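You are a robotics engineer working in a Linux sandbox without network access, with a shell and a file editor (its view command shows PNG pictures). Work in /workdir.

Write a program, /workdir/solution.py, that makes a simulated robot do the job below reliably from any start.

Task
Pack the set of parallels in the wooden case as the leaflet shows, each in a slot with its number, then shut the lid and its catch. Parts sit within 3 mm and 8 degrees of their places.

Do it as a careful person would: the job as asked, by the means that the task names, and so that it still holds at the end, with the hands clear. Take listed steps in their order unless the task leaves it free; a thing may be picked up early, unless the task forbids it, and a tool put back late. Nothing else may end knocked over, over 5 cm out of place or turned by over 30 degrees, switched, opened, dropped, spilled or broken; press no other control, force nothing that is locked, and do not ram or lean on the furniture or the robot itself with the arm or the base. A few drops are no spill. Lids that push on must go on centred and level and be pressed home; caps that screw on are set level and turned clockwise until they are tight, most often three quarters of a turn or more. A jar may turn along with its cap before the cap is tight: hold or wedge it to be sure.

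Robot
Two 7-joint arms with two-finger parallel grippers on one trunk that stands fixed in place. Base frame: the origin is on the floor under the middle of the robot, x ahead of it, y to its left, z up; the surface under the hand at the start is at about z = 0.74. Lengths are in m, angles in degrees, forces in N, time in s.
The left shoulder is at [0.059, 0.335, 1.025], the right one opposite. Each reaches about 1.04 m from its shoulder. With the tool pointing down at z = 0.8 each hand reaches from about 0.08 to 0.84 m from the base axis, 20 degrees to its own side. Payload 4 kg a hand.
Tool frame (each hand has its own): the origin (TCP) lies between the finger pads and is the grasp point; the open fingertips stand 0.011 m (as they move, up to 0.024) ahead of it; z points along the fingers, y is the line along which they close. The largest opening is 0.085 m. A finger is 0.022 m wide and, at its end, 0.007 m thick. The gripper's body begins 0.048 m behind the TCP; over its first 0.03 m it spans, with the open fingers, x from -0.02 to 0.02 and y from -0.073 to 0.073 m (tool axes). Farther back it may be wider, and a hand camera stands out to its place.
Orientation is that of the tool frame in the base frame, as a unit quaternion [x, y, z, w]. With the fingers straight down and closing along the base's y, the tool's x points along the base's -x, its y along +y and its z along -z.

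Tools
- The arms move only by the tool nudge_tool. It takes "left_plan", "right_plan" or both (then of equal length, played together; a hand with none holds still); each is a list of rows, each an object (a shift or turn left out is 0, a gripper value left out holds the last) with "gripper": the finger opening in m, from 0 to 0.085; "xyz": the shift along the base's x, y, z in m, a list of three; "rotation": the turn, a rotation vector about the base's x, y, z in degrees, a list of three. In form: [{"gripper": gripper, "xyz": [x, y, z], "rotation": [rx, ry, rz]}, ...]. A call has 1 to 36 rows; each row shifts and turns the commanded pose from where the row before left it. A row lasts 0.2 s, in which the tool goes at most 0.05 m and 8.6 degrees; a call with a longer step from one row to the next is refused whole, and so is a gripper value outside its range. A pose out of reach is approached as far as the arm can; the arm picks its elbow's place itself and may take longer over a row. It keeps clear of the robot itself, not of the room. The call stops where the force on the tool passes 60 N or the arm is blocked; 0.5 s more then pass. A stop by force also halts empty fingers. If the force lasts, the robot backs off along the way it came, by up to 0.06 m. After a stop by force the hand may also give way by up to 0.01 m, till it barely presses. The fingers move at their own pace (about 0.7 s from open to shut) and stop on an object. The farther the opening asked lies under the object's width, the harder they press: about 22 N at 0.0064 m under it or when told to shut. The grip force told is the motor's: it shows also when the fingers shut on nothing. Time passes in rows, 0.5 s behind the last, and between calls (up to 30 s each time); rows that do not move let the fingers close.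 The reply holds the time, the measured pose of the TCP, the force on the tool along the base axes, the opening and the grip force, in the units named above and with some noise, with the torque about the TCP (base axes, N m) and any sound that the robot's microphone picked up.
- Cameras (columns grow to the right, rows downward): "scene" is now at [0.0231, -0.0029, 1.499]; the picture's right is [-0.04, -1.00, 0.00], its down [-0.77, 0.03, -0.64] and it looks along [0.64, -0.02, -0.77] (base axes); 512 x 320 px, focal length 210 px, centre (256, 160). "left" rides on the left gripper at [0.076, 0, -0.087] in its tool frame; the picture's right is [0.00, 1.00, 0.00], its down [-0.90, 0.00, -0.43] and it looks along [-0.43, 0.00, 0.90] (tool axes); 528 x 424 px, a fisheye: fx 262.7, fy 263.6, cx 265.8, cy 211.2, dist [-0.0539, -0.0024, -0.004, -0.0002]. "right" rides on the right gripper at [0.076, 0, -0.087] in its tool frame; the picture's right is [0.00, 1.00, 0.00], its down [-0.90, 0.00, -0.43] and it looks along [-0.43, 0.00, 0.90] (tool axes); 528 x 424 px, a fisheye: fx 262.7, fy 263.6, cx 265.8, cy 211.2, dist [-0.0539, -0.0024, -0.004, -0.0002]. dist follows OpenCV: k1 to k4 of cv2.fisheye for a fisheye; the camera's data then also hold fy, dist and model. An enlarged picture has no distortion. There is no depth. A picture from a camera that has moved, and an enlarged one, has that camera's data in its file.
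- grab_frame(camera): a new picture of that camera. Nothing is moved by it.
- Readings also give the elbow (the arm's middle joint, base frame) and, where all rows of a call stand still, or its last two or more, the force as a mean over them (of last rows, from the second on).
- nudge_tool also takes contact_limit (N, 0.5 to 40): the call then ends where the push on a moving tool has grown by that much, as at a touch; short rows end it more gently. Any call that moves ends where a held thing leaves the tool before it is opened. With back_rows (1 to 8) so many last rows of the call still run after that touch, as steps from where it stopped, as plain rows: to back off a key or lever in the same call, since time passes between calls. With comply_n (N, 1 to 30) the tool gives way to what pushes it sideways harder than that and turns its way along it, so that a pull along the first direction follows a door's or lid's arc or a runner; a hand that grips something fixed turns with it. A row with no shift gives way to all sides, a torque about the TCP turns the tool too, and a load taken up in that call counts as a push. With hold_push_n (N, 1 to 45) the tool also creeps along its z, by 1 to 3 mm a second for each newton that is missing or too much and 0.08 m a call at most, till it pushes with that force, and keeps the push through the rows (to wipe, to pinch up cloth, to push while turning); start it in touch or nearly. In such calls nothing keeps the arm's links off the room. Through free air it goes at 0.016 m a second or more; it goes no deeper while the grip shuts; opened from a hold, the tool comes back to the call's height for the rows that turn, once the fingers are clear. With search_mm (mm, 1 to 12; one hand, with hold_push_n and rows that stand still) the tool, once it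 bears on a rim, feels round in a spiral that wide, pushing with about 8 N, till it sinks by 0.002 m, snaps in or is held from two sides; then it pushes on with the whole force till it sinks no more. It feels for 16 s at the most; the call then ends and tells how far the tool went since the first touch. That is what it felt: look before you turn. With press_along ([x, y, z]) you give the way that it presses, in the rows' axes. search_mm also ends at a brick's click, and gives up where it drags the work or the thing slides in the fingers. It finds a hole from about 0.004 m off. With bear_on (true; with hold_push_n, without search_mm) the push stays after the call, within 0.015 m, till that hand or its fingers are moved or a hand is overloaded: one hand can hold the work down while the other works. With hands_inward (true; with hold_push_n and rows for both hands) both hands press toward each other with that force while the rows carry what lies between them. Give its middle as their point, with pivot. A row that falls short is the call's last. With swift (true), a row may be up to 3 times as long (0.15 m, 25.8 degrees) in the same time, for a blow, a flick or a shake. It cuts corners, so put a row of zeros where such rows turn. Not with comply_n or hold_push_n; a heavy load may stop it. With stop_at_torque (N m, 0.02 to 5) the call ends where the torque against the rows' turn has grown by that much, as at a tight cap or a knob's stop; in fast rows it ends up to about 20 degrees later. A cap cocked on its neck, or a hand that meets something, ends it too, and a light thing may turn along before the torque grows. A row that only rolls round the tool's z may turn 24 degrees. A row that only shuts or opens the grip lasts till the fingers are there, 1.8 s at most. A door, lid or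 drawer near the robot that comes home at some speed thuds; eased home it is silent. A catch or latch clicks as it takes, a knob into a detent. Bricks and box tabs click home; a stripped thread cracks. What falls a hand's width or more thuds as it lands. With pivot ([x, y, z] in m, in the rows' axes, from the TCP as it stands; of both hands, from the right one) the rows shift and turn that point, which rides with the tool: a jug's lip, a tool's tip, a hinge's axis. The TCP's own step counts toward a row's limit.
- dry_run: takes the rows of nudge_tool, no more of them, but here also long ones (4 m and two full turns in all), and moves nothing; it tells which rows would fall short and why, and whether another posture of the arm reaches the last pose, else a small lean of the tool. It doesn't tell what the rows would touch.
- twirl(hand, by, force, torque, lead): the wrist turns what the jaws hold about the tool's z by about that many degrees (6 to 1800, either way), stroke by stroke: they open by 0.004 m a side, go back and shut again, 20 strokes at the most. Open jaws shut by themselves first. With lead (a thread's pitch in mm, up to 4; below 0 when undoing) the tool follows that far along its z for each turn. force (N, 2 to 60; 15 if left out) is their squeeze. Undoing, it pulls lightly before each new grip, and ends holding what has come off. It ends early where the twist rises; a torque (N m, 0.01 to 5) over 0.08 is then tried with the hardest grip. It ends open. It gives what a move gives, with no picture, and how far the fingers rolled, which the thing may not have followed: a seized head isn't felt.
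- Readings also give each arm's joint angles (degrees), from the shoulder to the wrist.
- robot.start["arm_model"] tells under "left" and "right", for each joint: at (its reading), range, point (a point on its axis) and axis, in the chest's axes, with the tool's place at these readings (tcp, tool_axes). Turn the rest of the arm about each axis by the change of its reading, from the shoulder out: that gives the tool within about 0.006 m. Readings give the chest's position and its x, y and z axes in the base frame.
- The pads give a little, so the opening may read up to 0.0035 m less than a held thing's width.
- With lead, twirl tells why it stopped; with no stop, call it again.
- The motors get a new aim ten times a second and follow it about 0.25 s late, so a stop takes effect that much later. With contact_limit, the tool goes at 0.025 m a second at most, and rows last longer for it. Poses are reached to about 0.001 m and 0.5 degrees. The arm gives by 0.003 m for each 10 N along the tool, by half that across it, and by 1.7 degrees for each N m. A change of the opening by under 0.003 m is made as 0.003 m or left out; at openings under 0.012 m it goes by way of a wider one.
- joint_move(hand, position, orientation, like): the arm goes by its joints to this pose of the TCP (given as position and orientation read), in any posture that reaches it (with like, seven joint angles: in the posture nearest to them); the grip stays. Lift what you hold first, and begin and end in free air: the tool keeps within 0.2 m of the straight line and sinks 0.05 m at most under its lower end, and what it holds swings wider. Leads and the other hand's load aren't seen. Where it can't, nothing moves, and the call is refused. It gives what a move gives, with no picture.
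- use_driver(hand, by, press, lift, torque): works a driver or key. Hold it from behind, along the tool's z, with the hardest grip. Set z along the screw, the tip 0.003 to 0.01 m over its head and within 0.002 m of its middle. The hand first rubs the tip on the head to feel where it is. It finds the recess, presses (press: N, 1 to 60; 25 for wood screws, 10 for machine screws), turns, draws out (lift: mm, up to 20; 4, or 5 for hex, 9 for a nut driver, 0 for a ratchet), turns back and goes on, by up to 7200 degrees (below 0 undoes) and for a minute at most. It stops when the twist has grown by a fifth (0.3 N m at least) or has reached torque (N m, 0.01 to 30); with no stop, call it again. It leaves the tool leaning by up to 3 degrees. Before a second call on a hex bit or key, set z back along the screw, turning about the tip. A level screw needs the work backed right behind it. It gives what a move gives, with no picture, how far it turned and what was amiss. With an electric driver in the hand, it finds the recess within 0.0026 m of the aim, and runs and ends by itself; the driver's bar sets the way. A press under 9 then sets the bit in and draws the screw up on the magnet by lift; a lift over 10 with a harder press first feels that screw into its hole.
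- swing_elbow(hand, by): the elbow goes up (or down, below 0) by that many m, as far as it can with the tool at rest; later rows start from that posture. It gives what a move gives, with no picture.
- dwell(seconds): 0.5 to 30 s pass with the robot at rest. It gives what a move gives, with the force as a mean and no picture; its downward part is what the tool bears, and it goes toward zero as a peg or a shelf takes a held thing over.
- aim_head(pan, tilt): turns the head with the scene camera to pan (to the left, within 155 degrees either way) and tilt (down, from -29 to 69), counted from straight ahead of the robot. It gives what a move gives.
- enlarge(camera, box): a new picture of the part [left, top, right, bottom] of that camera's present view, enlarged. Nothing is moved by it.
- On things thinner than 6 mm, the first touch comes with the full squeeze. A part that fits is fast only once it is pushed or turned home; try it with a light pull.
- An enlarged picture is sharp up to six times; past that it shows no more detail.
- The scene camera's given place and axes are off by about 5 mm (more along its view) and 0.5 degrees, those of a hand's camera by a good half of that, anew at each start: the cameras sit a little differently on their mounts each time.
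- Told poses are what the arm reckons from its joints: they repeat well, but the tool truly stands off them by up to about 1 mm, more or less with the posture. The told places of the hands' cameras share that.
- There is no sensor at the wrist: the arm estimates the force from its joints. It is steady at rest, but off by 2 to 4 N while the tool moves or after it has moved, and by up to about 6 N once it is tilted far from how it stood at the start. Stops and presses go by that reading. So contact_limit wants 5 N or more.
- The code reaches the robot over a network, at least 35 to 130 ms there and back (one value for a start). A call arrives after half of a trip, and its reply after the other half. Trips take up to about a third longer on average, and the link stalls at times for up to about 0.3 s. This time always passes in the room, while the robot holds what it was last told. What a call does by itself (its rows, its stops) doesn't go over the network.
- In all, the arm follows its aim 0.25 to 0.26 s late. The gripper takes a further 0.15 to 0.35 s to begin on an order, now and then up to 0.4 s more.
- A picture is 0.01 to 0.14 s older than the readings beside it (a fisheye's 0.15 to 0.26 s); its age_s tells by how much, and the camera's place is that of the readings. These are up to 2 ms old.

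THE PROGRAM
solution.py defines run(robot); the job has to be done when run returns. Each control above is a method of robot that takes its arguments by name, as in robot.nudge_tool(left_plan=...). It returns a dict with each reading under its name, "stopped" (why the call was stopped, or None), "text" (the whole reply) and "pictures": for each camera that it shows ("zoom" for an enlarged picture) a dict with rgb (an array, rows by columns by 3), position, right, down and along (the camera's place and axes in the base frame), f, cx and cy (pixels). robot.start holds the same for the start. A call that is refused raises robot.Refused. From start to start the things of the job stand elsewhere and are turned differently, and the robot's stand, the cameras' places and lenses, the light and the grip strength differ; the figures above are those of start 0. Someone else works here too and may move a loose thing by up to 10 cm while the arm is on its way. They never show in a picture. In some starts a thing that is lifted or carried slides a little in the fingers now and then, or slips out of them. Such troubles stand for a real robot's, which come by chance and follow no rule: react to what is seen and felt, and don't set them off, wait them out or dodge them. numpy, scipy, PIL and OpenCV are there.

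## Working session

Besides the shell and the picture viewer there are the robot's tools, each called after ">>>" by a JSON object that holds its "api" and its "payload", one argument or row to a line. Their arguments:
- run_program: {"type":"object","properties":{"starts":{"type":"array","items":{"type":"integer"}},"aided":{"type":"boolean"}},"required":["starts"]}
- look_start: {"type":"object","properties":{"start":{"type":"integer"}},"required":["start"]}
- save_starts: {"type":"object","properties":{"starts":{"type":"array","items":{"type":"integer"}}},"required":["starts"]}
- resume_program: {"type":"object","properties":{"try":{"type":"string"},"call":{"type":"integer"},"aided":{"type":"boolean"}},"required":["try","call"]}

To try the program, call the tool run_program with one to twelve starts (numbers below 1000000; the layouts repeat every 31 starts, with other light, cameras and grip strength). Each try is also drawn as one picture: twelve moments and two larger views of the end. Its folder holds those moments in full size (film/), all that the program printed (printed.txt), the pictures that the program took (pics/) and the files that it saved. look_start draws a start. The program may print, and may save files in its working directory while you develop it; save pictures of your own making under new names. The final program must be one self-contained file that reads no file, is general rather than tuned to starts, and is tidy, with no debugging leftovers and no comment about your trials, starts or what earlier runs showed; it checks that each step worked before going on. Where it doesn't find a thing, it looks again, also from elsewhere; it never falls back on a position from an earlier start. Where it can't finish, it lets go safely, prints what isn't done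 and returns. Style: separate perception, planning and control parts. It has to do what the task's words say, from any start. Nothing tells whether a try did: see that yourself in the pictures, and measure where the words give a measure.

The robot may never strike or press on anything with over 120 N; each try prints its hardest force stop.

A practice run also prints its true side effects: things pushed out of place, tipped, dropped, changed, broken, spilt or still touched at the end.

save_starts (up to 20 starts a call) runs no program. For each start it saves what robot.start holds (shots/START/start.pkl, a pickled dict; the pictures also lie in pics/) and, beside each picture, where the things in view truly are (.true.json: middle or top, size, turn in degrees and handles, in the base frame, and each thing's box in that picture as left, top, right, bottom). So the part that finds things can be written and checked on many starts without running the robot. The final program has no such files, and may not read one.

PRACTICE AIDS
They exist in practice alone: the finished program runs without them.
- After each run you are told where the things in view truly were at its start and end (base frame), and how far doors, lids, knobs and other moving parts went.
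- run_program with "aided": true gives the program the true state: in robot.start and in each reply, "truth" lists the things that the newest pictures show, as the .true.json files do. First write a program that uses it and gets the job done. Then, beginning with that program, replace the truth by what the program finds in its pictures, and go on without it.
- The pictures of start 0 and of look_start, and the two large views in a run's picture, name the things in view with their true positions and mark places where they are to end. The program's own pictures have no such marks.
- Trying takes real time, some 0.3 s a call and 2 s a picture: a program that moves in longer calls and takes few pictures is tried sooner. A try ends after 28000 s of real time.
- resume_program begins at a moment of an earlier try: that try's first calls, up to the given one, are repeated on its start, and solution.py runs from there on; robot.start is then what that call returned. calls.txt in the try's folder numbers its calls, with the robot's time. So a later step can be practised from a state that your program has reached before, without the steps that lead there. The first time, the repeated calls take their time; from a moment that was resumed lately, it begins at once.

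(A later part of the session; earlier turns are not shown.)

```bash
cd /workdir; cat runs/048_start361/printed.txt; head -5 runs/048_start361/calls.txt | cut -c1-300; ls runs/048_start361/pics | wc -l; grep -il click runs/048_*/calls.txt
```

```text
Trouble: the oilstone was not found.
Trouble: the oilstone was not found.
Trouble: the 42 mm parallel slipped out of the fingers.
Trouble: the 42 mm parallel had to be pushed.
Trouble: the 42 mm parallel does not sit right in its place.
Trouble: the 38 mm parallel does not sit right in its place.
1 1.3 s nudge_tool
2 7.3 s nudge_tool
3 7.6 s grab_frame
4 9.1 s nudge_tool
5 15.2 s nudge_tool
364
```

View /workdir/runs/048_start361/film.png

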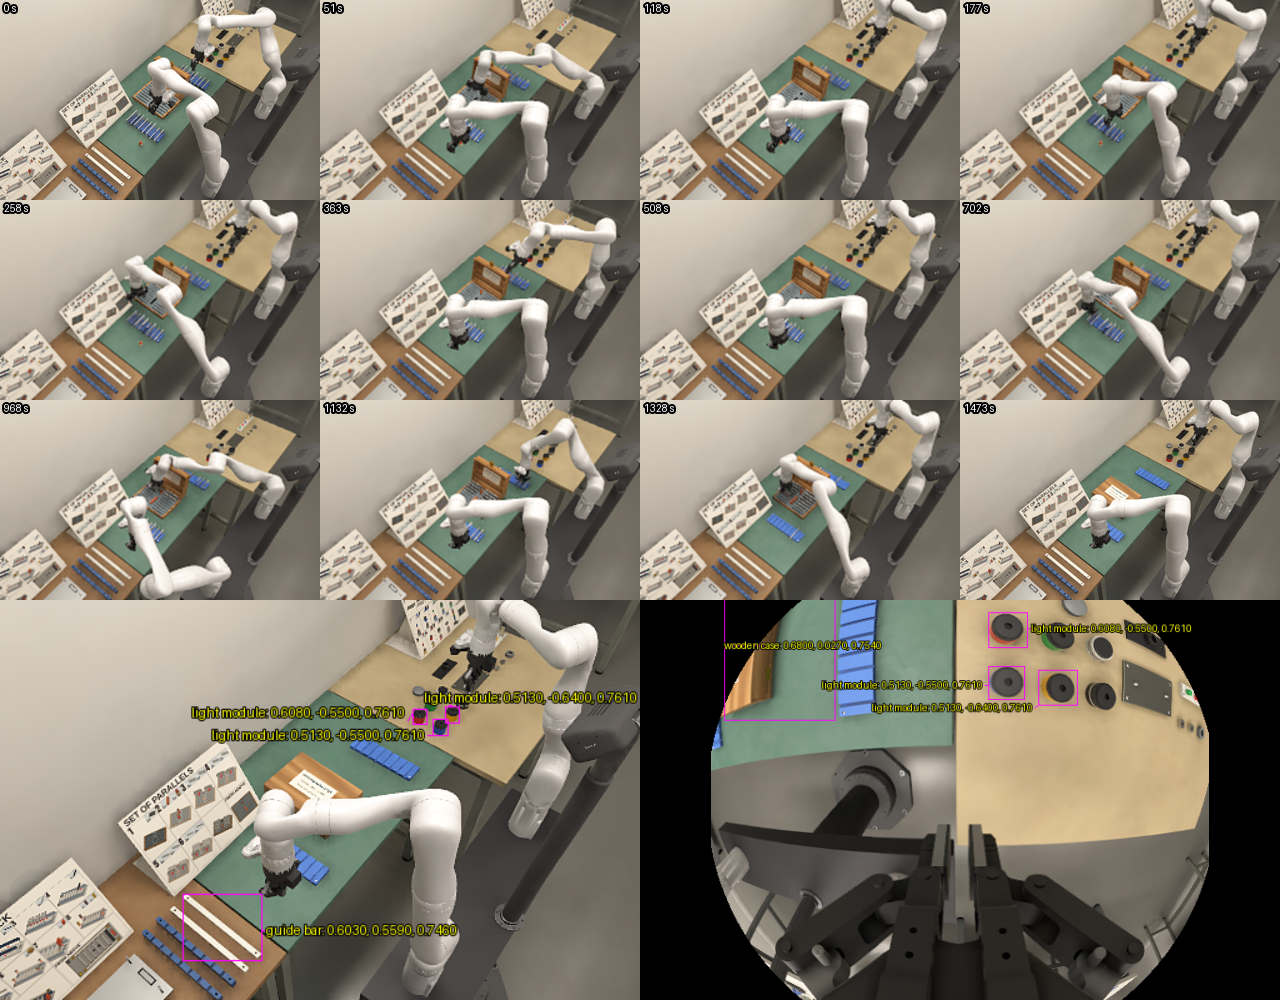

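View /workdir/runs/048_start355/film.png

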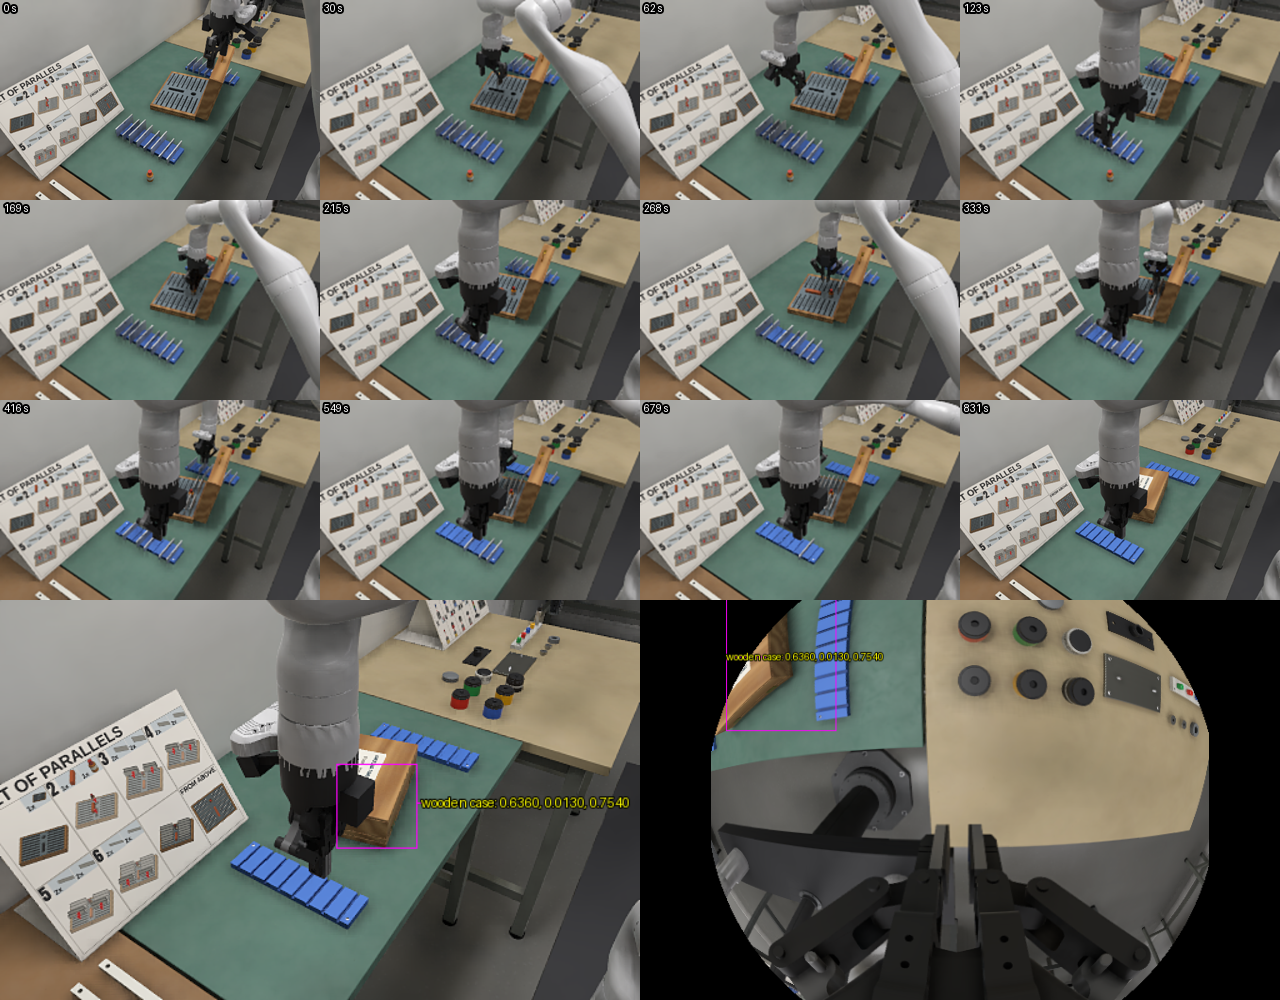

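```bash
cd /workdir && cat dev/vv.py; cat dev/mont.py; ls runs/048_start361/pics | grep png | sort -n | tr '\n' ' ' | cut -c1-3500; grep -n "grab_frame\|enlarge" runs/048_start361/calls.txt | awk '{printf "%s:%s ", NR, $2}' | cut -c1-2500
```

```text
# vv.py ncol size run:n run:n ... : montage of numbered views of several runs into pics/a.png
import sys,glob,subprocess
def P(run): return [f for f in sorted(glob.glob(f'/workdir/runs/{run}/pics/*.png'),key=lambda f:int(f.split('/')[-1].split('_')[0])) if not f.split('/')[-1].startswith('000')]
F=[]
for a in sys.argv[3:]:
    r,ns=a.split(':'); r=r.replace('_','_start')
    F+=[P(r)[int(n)-1 if int(n)>0 else int(n)] for n in ns.split(',')]
subprocess.run(['python3','/workdir/dev/mont.py','/workdir/pics/a.png',sys.argv[1],sys.argv[2]]+F)
import sys,cv2,numpy as np
# usage: mont.py out ncol size files...
out,nc,sz=sys.argv[1],int(sys.argv[2]),int(sys.argv[3])
ims=[]
for f in sys.argv[4:]:
    i=cv2.imread(f)
    if i is None: print('missing',f); continue
    s=sz/max(i.shape[:2]); i=cv2.resize(i,None,fx=s,fy=s,interpolation=cv2.INTER_CUBIC if s>1 else cv2.INTER_AREA)
    cv2.putText(i,f.split('/')[-1][:-4],(3,12),0,0.45,(0,255,255),1); ims.append(i)
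H=max(i.shape[0] for i in ims)
ims=[cv2.copyMakeBorder(i,0,H-i.shape[0],0,sz-i.shape[1],0) for i in ims]
while len(ims)%nc: ims.append(np.zeros_like(ims[0]))
cv2.imwrite(out,np.vstack([np.hstack(ims[k:k+nc]) for k in range(0,len(ims),nc)]))
000_left.png 000_right.png 000_scene.png 004_left.png 008_right.png 010_left.png 014_zoom.png 017_zoom.png 021_zoom.png 024_zoom.png 027_zoom.png 029_zoom.png 033_zoom.png 036_zoom.png 040_zoom.png 043_zoom.png 045_zoom.png 049_zoom.png 051_zoom.png 054_zoom.png 056_zoom.png 059_left.png 063_right.png 066_left.png 070_right.png 074_left.png 076_zoom.png 078_zoom.png 081_zoom.png 083_zoom.png 086_left.png 089_right.png 091_right.png 094_zoom.png 097_zoom.png 101_zoom.png 103_zoom.png 105_zoom.png 108_zoom.png 110_zoom.png 112_zoom.png 116_zoom.png 118_zoom.png 121_zoom.png 123_zoom.png 125_zoom.png 128_zoom.png 130_zoom.png 133_zoom.png 136_zoom.png 138_zoom.png 140_zoom.png 142_zoom.png 145_zoom.png 150_zoom.png 152_zoom.png 162_zoom.png 164_left.png 168_right.png 171_left.png 174_right.png 178_left.png 180_left.png 183_right.png 185_zoom.png 187_zoom.png 190_zoom.png 192_zoom.png 194_right.png 196_zoom.png 199_zoom.png 202_zoom.png 204_zoom.png 206_zoom.png 209_zoom.png 211_zoom.png 213_zoom.png 216_zoom.png 219_zoom.png 221_zoom.png 223_zoom.png 225_zoom.png 227_zoom.png 229_zoom.png 233_zoom.png 235_left.png 238_right.png 241_left.png 245_right.png 248_left.png 250_left.png 253_right.png 255_zoom.png 257_zoom.png 260_zoom.png 262_zoom.png 264_zoom.png 276_zoom.png 281_zoom.png 283_zoom.png 293_zoom.png 295_zoom.png 303_zoom.png 305_zoom.png 314_zoom.png 318_zoom.png 323_zoom.png 325_zoom.png 334_zoom.png 337_zoom.png 342_zoom.png 344_zoom.png 353_zoom.png 357_zoom.png 365_zoom.png 367_zoom.png 370_zoom.png 373_zoom.png 379_zoom.png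 381_zoom.png 384_zoom.png 387_zoom.png 390_zoom.png 397_zoom.png 407_zoom.png 409_zoom.png 419_zoom.png 421_zoom.png 423_zoom.png 430_zoom.png 432_zoom.png 439_zoom.png 442_zoom.png 451_zoom.png 453_zoom.png 457_zoom.png 464_zoom.png 467_zoom.png 473_zoom.png 475_zoom.png 484_zoom.png 486_zoom.png 491_zoom.png 493_zoom.png 503_zoom.png 506_zoom.png 512_zoom.png 514_zoom.png 523_zoom.png 525_zoom.png 532_zoom.png 534_zoom.png 543_zoom.png 546_zoom.png 551_zoom.png 553_zoom.png 563_zoom.png 565_zoom.png 570_zoom.png 572_zoom.png 581_zoom.png 584_zoom.png 590_zoom.png 593_zoom.png 602_zoom.png 604_zoom.png 610_zoom.png 612_zoom.png 621_zoom.png 624_zoom.png 630_zoom.png 632_zoom.png 641_zoom.png 643_zoom.png 648_zoom.png 650_zoom.png 659_zoom.png 662_zoom.png 670_zoom.png 672_zoom.png 681_zoom.png 691_zoom.png 
1:7.6 2:15.3 3:18.1 4:26.7 5:33.6 6:44.3 7:51.2 8:57.1 9:59.1 10:78.8 11:84.8 12:104.5 13:108.7 14:112.5 15:120.8 16:123.8 17:128.2 18:131.2 19:139.5 20:147.2 21:154.4 22:161.3 23:167.8 24:170.9 25:173.9 26:176.9 27:180.0 28:186.8 29:192.2 30:194.9 31:199.1 32:205.8 33:215.1 34:218.1 35:223.9 36:227.7 37:232.0 38:236.4 39:248.1 40:254.2 41:257.6 42:260.1 43:266.4 44:272.4 45:274.2 46:283.1 47:291.1 48:294.1 49:296.3 50:300.1 51:309.7 52:321.1 53:324.2 54:338.2 55:341.4 56:349.1 57:356.4 58:363.4 59:369.7 60:372.4 61:377.7 62:380.6 63:382.6 64:385.8 65:389.0 66:395.5 67:399.6 68:404.4 69:413.8 70:416.8 71:423.0 72:426.8 73:431.1 74:435.5 75:446.1 76:452.3 77:455.7 78:458.1 79:464.8 80:470.8 81:472.9 82:481.7 83:489.5 84:497.1 85:504.4 86:511.3 87:517.8 88:520.5 89:525.8 90:529.7 91:532.9 92:534.9 93:537.2 94:551.1 95:571.9 96:584.7 97:588.2 98:606.2 99:614.7 100:635.5 101:639.0 102:653.5 103:665.1 104:676.8 105:680.6 106:695.2 107:701.8 108:714.1 109:717.3 110:731.1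 111:740.5 112:759.0 113:765.2 114:774.2 115:781.2 116:808.4 117:812.4 118:821.7 119:826.5 120:844.9 121:867.3 122:902.7 123:905.6 124:919.5 125:922.9 126:927.1 127:936.6 128:945.1 129:965.5 130:968.6 131:982.0 132:986.2 133:1000.8 134:1010.5 135:1017.8 136:1028.0 137:1031.1 138:1045.3 139:1051.7 140:1061.9 141:1064.9 142:1079.0 143:1087.6 144:1105.2 145:1108.1 146:1122.1 147:1130.1 148:1145.5 149:1148.4 150:1162.2 151:1171.7 152:1182.0 153:1185.1 154:1199.0 155:1204.1 156:1214.0 157:1217.0 158:1230.9 159:1239.2 160:1255.1 161:1258.1 162:1272.4 163:1278.2 164:1292.2 165:1295.1 166:1308.6 167:1318.3 168:1327.9 169:1330.9 170:1344.6 171:1349.6 172:1359.3 173:1362.2 174:1376.3 175:1384.5 176:1400.7 177:1403.7 178:1417.1 179:1459.2 
```

```bash
cd /workdir && python3 dev/vv.py 5 380 048_361:1,2,3,12,13,14,15,16,17,18,19,20,21,22,23,24,25,26,27,28 && cp pics/a.png pics/b.png && python3 dev/vv.py 5 380 048_361:50,51,52,53,54,62,63,64,65,66,89,90,91,92,93,94,95,97,177,178
```

```text
(no output)
```

View /workdir/pics/b.png

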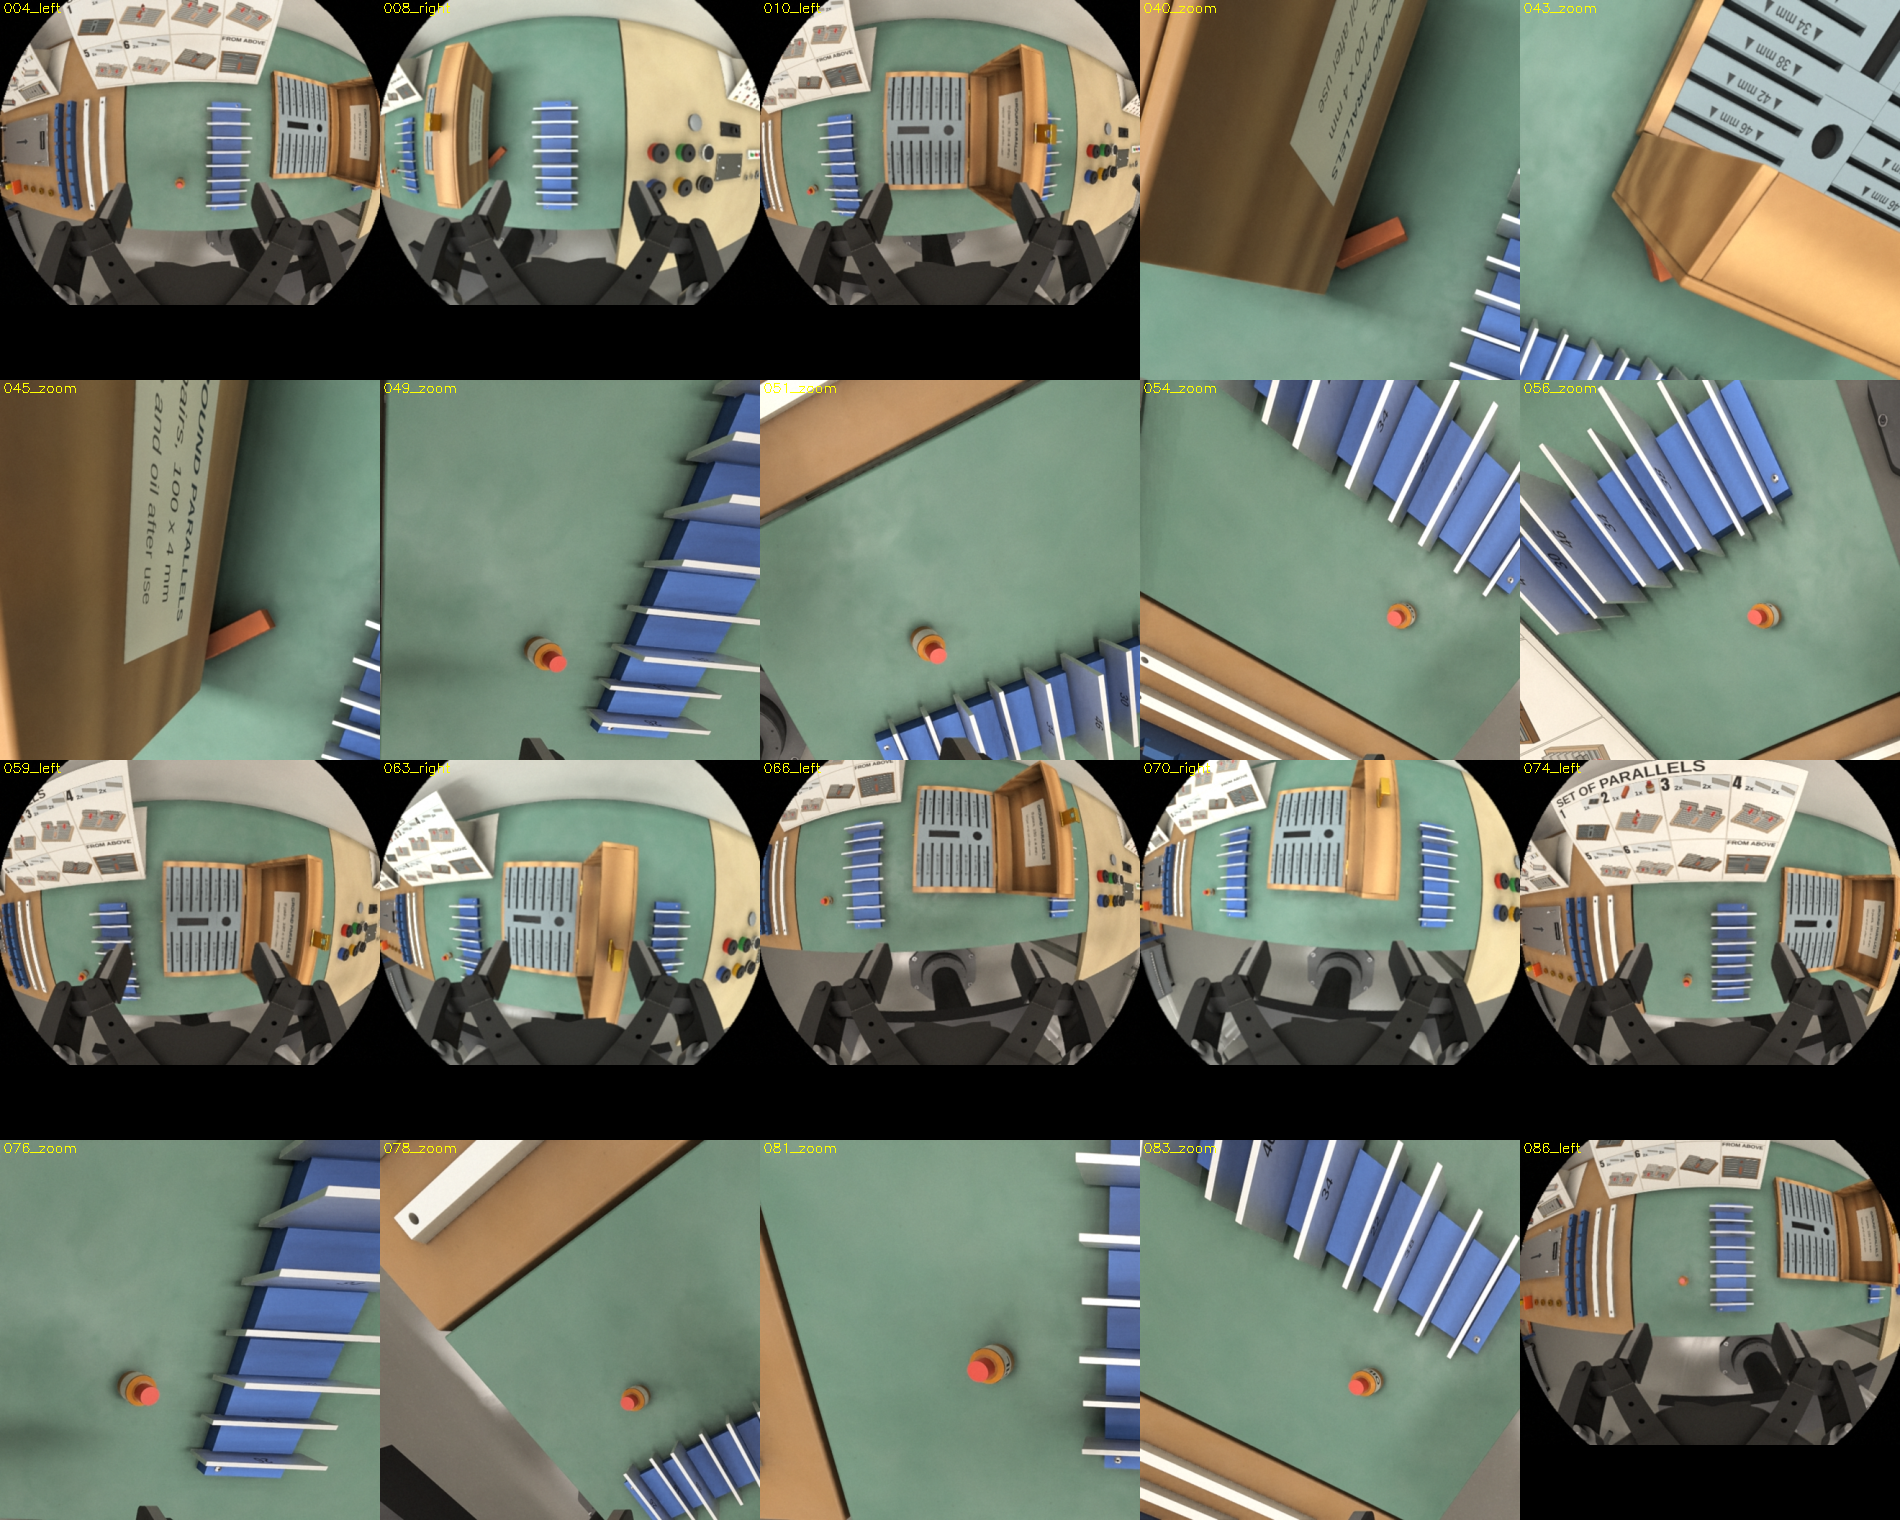

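View /workdir/pics/a.png

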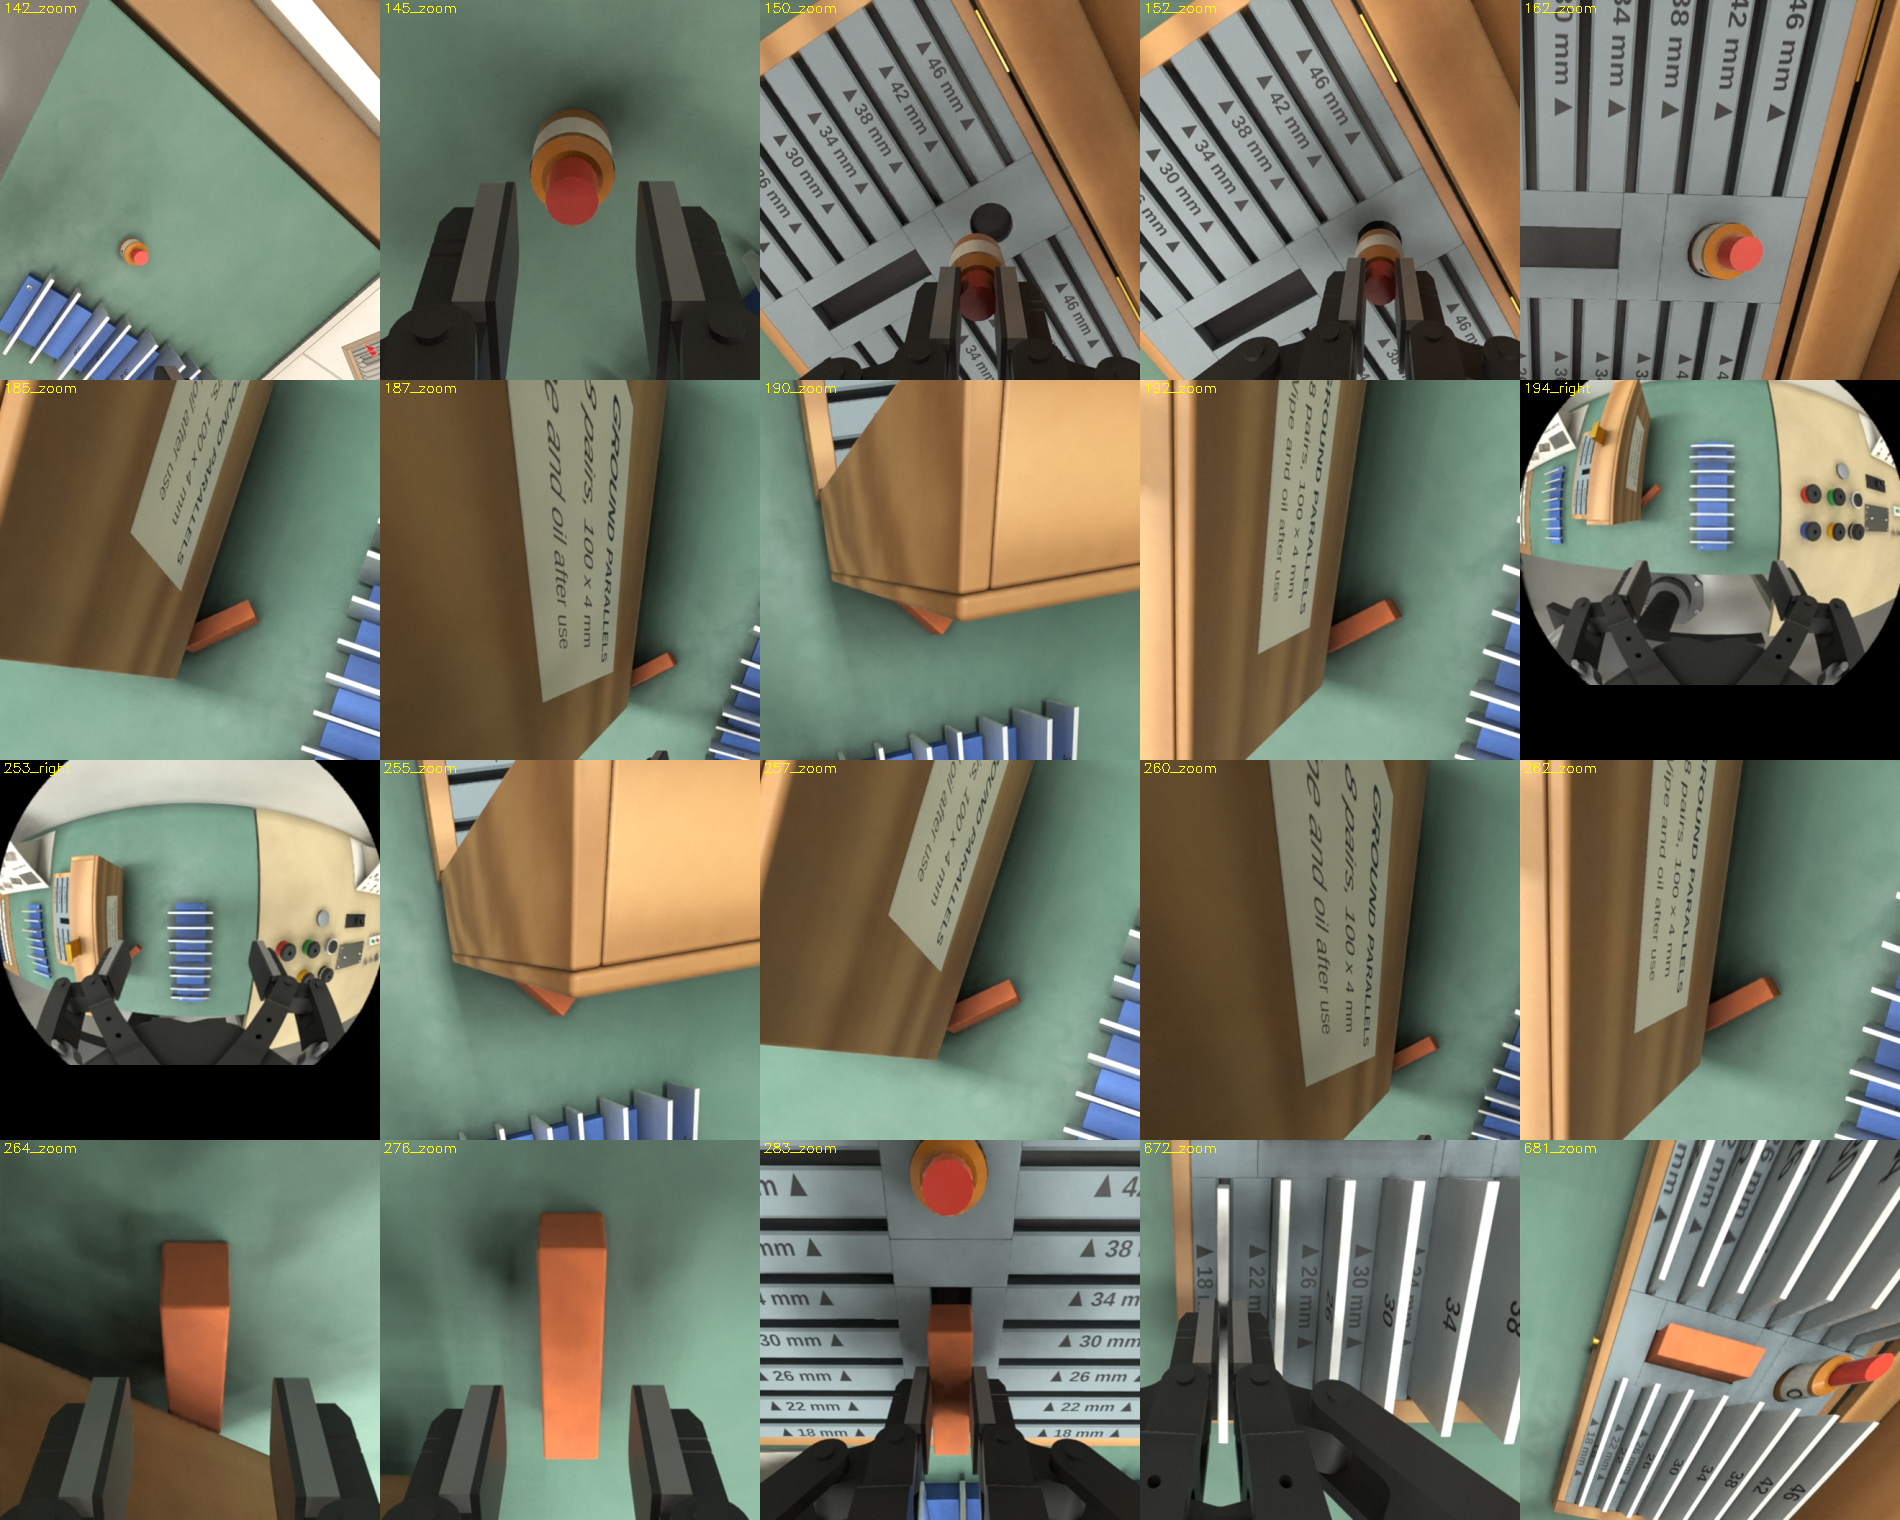

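```bash
cd /workdir
cp final/solution.py final/solution_048.py; cat /tmp/survey_only.py; cat dev/log.py; cat src/30_arm.py
```

```text
def run(robot):
    job = Job(robot)
    log(job=job)
    job.search = lambda *a, **k: None
    job.survey()

import pickle, time
np.set_printoptions(precision=4, suppress=True, linewidth=200, legacy='1.25')
LOG = {'file': open('log.txt', 'w', buffering=1), 'n': -2, 'time': 0.0}


def show(frame):
    if frame is None: return None
    return np.r_[frame.p / MM, Rotation.from_matrix(frame.R).as_rotvec(degrees=True)].round(1).tolist()


def log(*words, picture=None, arm=None, reply=None, plan=None, job=None, **_):
    if job is not None: LOG['job'] = job
    if plan is not None and LOG.get('plans'): words = ('plan', plan)
    if reply is not None:
        LOG['time'] = reply['time_s']
        heard = [l for l in reply['text'].split('\n') if 'heard' in l]
        stop = reply['stopped'] and 'changed by as much' not in reply['stopped']
        if stop or heard or 'out of reach' in reply['text']:
            words = ('!!', arm.hand, reply['stopped'], heard, 'out of reach' in reply['text'] and 'OUT OF REACH', arm.read('joint angles'))
    if picture is not None:
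        LOG['n'] += 1
        meta = {k: v for k, v in picture.items() if k != 'rgb'}
        job = LOG.get('job'); b = job and job.bench
        state = b and dict(case=(b.case.p, b.case.R), top=(b.top.frame.p, b.top.half), racks=[(r.p, r.R) for r in b.racks], lid=b.lid, leaflets=[(l.frame.p, l.frame.R, l.half) for l in b.leaflets],
                           parts=[(p.kind.name, p.frame.p, p.frame.R, p.seat) for p in b.parts])
        load = arm.load and (arm.load.kind.name, arm.load.frame.p, arm.load.frame.R)
        if LOG['n'] > 0:
            pickle.dump((meta, arm.hand, (arm.tool.p, arm.tool.R), (arm.mount.p, arm.mount.R), arm.tint, arm.opening, state, load), open(f'v{LOG["n"]:03d}.pkl', 'wb'))
    if words:
        print(f'{LOG["time"]:6.1f} v{LOG["n"]:03d}', *words, file=LOG['file'])
# ======================================================================================
# Control
# ======================================================================================
TIME_LIMIT = 2400.0                 # seconds, after which no further mending is begun


@contextmanager
def attempt():
    """Lets the work go on after a step that did not work."""
    try:
        yield
    except Trouble as trouble:
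        print(f'Trouble: {trouble}.')
        log('TROUBLE', trouble)


class Arm:
    """One arm with its gripper and camera."""

    def __init__(self, robot, hand):
        self.robot, self.hand, self.reading = robot, hand, robot.start
        model = robot.start['arm_model'][hand]
        chest = Frame(np.array(robot.start['chest position']), np.array(robot.start['chest axes']).T)
        self.reach = Reach(chest(model['point'][1]))
        self.side = np.sign(self.reach.shoulder[1])
        self.roll_sign = np.sign(np.dot(model['axis'][6], model['tool_axes'][2]))
        self.load = None                # the part in the fingers, in the tool's frame
        self.way_out = np.zeros(3)      # the shift that frees it from where it was taken
        self.clicks = 0
        self.opening = float(self.read('grip_width'))
        self.aim = self.measured_pose()
        self.mount, self.tint = Frame(np.zeros(3)), None
        self.first_view = self.view(robot.start['pictures'][hand])
        self.tint = self.first_view.tint = bench_tint(self.first_view)

    def read(self, name):
        return np.array(self.reading[f'{self.hand}_{name}'])

    @property
    def tool(self):
        return Frame(self.read('position'), Rotation.from_quat(self.read('orientation')).as_matrix())

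    def measured_pose(self):
        roll = self.roll_sign * self.read('joint angles')[6] * DEG
        return frame_pose(self.tool, self.reach.outward(self.tool.p) - roll)

    def balls(self):
        points = np.zeros((0, 3)) if self.load is None else self.load.box().points(15 * MM)
        return np.vstack([hand_balls(self.opening), np.c_[points, np.zeros(len(points))]])

    # ---- moving ----
    def order(self, control, **arguments):
        """Calls one of the robot's controls, and keeps the reading."""
        try:
            self.reading = getattr(self.robot, control)(**arguments)
        except self.robot.Refused as refusal:
            raise Trouble(f'a move of the {self.hand} arm was refused ({refusal})')

    def play(self, poses, opening=None, **options):
        """Runs one row for each pose; tells whether it got to the end without a stop."""
        for first in range(0, len(poses), 36):
            part = np.vstack([self.aim, poses[first:first + 36]])
            axes = Rotation.from_matrix(pose_axes(part))
            turns = (axes[1:] * axes[:-1].inv()).as_rotvec(degrees=True)
            rows = [{'xyz': shift.tolist(), 'rotation': spin.tolist()}
                    for shift, spin in zip(np.diff(part[:, :3], axis=0), turns)]
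            if opening is not None and first == 0:
                self.opening = rows[0]['gripper'] = float(opening)
            self.order('nudge_tool', **{f'{self.hand}_plan': rows}, **options)
            log(reply=self.reading, arm=self)
            self.clicks += 'click' in self.reading['text']
            stopped = self.reading['stopped'] or 'out of reach' in self.reading['text']
            self.aim = frame_pose(self.tool, self.measured_pose()[3]) if stopped else part[-1]
            self.feel_load()
            if stopped:
                return False
        return True

    def feel_load(self):
        if self.load is not None and self.read('grip_width') < self.opening - 2.5 * MM:
            kind = self.load.kind
            self.release(self.opening + 3 * MM)
            raise Slipped(kind, self.tool.p, 'slipped out of the fingers')

    def rows_through(self, poses, speed):
        """Row poses along straight lines through the poses, eased at every corner."""
        rows, start = [], self.aim
        for goal in poses:
            d = goal - start
            count = max(np.linalg.norm(d[:3]) / (0.2 * speed),
                        (abs(d[3]) + np.linalg.norm(d[4:])) / (8 * DEG))
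            count = int(np.ceil(count)) + 1
            pace = np.minimum(np.minimum(np.arange(count), np.arange(count)[::-1]) + 1, 2.0)
            rows.extend(start + np.cumsum(pace)[:, None] / pace.sum() * d)
            start = goal
        return rows

    def follow(self, poses, speed=0.2, opening=None, rest=0, **options):
        rows = self.rows_through(poses, speed)
        return self.play(np.array(rows + rows[-1:] * rest), opening, **options)

    def steer(self, frames, speed=0.05, **options):
        """Takes the tool through nearby frames, making up for how far it lags behind its aim."""
        lag = self.aim - frame_pose(self.tool, self.aim[3])
        return self.follow([frame_pose(f, self.aim[3]) + lag for f in frames], speed, **options)

    def sweep(self, frames, **options):
        """Takes the tool along a curve without halting, one row to a frame."""
        lag = self.aim - frame_pose(self.tool, self.aim[3])
        poses = [frame_pose(f, self.aim[3]) + lag for f in frames]
        return self.play(np.array(poses + poses[-1:]), **options)

    def shift(self, by, speed=0.08, **options):
        return self.follow([self.aim + np.r_[by, 0, 0, 0]], speed, **options)

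    def travel(self, goal, boxes, opening=None, rest=0, **care):
        """Goes to a pose through free air, first drawing out what it has just taken."""
        start, self.way_out = self.aim + np.r_[self.way_out, 0, 0, 0], np.zeros(3)
        balls = self.balls() if opening is None else np.vstack([self.balls(), hand_balls(opening)])
        route = find_route(self.reach, start, goal, balls, boxes, **care)
        if pose_distance(self.aim, start) > 0:
            self.follow([start], 0.08)
        self.raise_elbow()
        if not self.follow(route, 0.2 if self.load is None else 0.15, opening, rest):
            raise Trouble(f'the {self.hand} arm was stopped on its way')
        self.raise_elbow()

    def raise_elbow(self):
        poses = self.aim[None]
        sag = self.reach.joints(poses, pose_axes(poses))[0][0, 2] - self.read('elbow')[2]
        if sag > 0.03:
            self.order('swing_elbow', hand=self.hand, by=float(sag))
            log('  elbow', self.hand, sag)
            self.feel_load()

    def is_twisted(self):
        """Whether the shoulder or the wrist is turned back to front, which leaves little range."""
        angles = self.read('joint angles')
        return abs(angles[0]) > 90 or abs(angles[4]) > 150 or angles[5] < 0

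    def untwist(self):
        if self.is_twisted() and self.load is None:
            like = [0, 20, 0, 85, 0, 75, float(self.read('joint angles')[6])]
            log('UNTWIST', self.hand, self.read('joint angles'))
            with attempt():
                self.order('joint_move', hand=self.hand, position=self.tool.p.tolist(),
                           orientation=self.read('orientation').tolist(), like=like)
                self.aim = self.measured_pose()

    # ---- gripping ----
    def pinch(self, width):
        """Shuts the fingers, and tells whether they hold something of that width."""
        self.play(np.array([self.aim] * 2), 0.0)
        self.opening = float(self.read('grip_width'))
        log('  pinch', self.opening, self.read('wrist_force'))
        return abs(self.opening - width) < 2 * MM

    def release(self, opening):
        self.load = None
        self.play(np.array([self.aim] * 2), opening)

    # ---- looking ----
    def view(self, picture):
        """A view of a picture just taken, its camera's place reckoned from this arm's tool."""
        axes = np.array([picture['right'], picture['down'], picture['along']]).T @ CAMERA_AXES.T
        log(picture=picture, arm=self)
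        return View({**picture, 'position': self.tool.p + axes @ CAMERA_PLACE}, self.mount, self.tint,
                    finger_boxes(self.tool, self.opening))

    def look(self):
        return self.view(self.robot.grab_frame(camera=self.hand)['pictures'][self.hand])

    def zoom(self, points):
        """An enlarged picture of the points."""
        camera = self.tool @ Frame(CAMERA_PLACE, CAMERA_AXES) @ self.mount
        pixels = self.first_view.pixels(camera.local(points))
        size = np.array(self.first_view.rgb.shape[1::-1])
        low, high = np.clip(pixels.min(axis=0), 0, size), np.clip(pixels.max(axis=0), 0, size)
        half = np.clip((high - low).max() / 2 + 4, 70, size.min() / 2 - 1)
        middle = np.clip((low + high) / 2, half, size - half)
        box = [int(v) for v in np.r_[middle - half, middle + half]]
        return self.view(self.robot.enlarge(camera=self.hand, box=box)['pictures']['zoom'])
```

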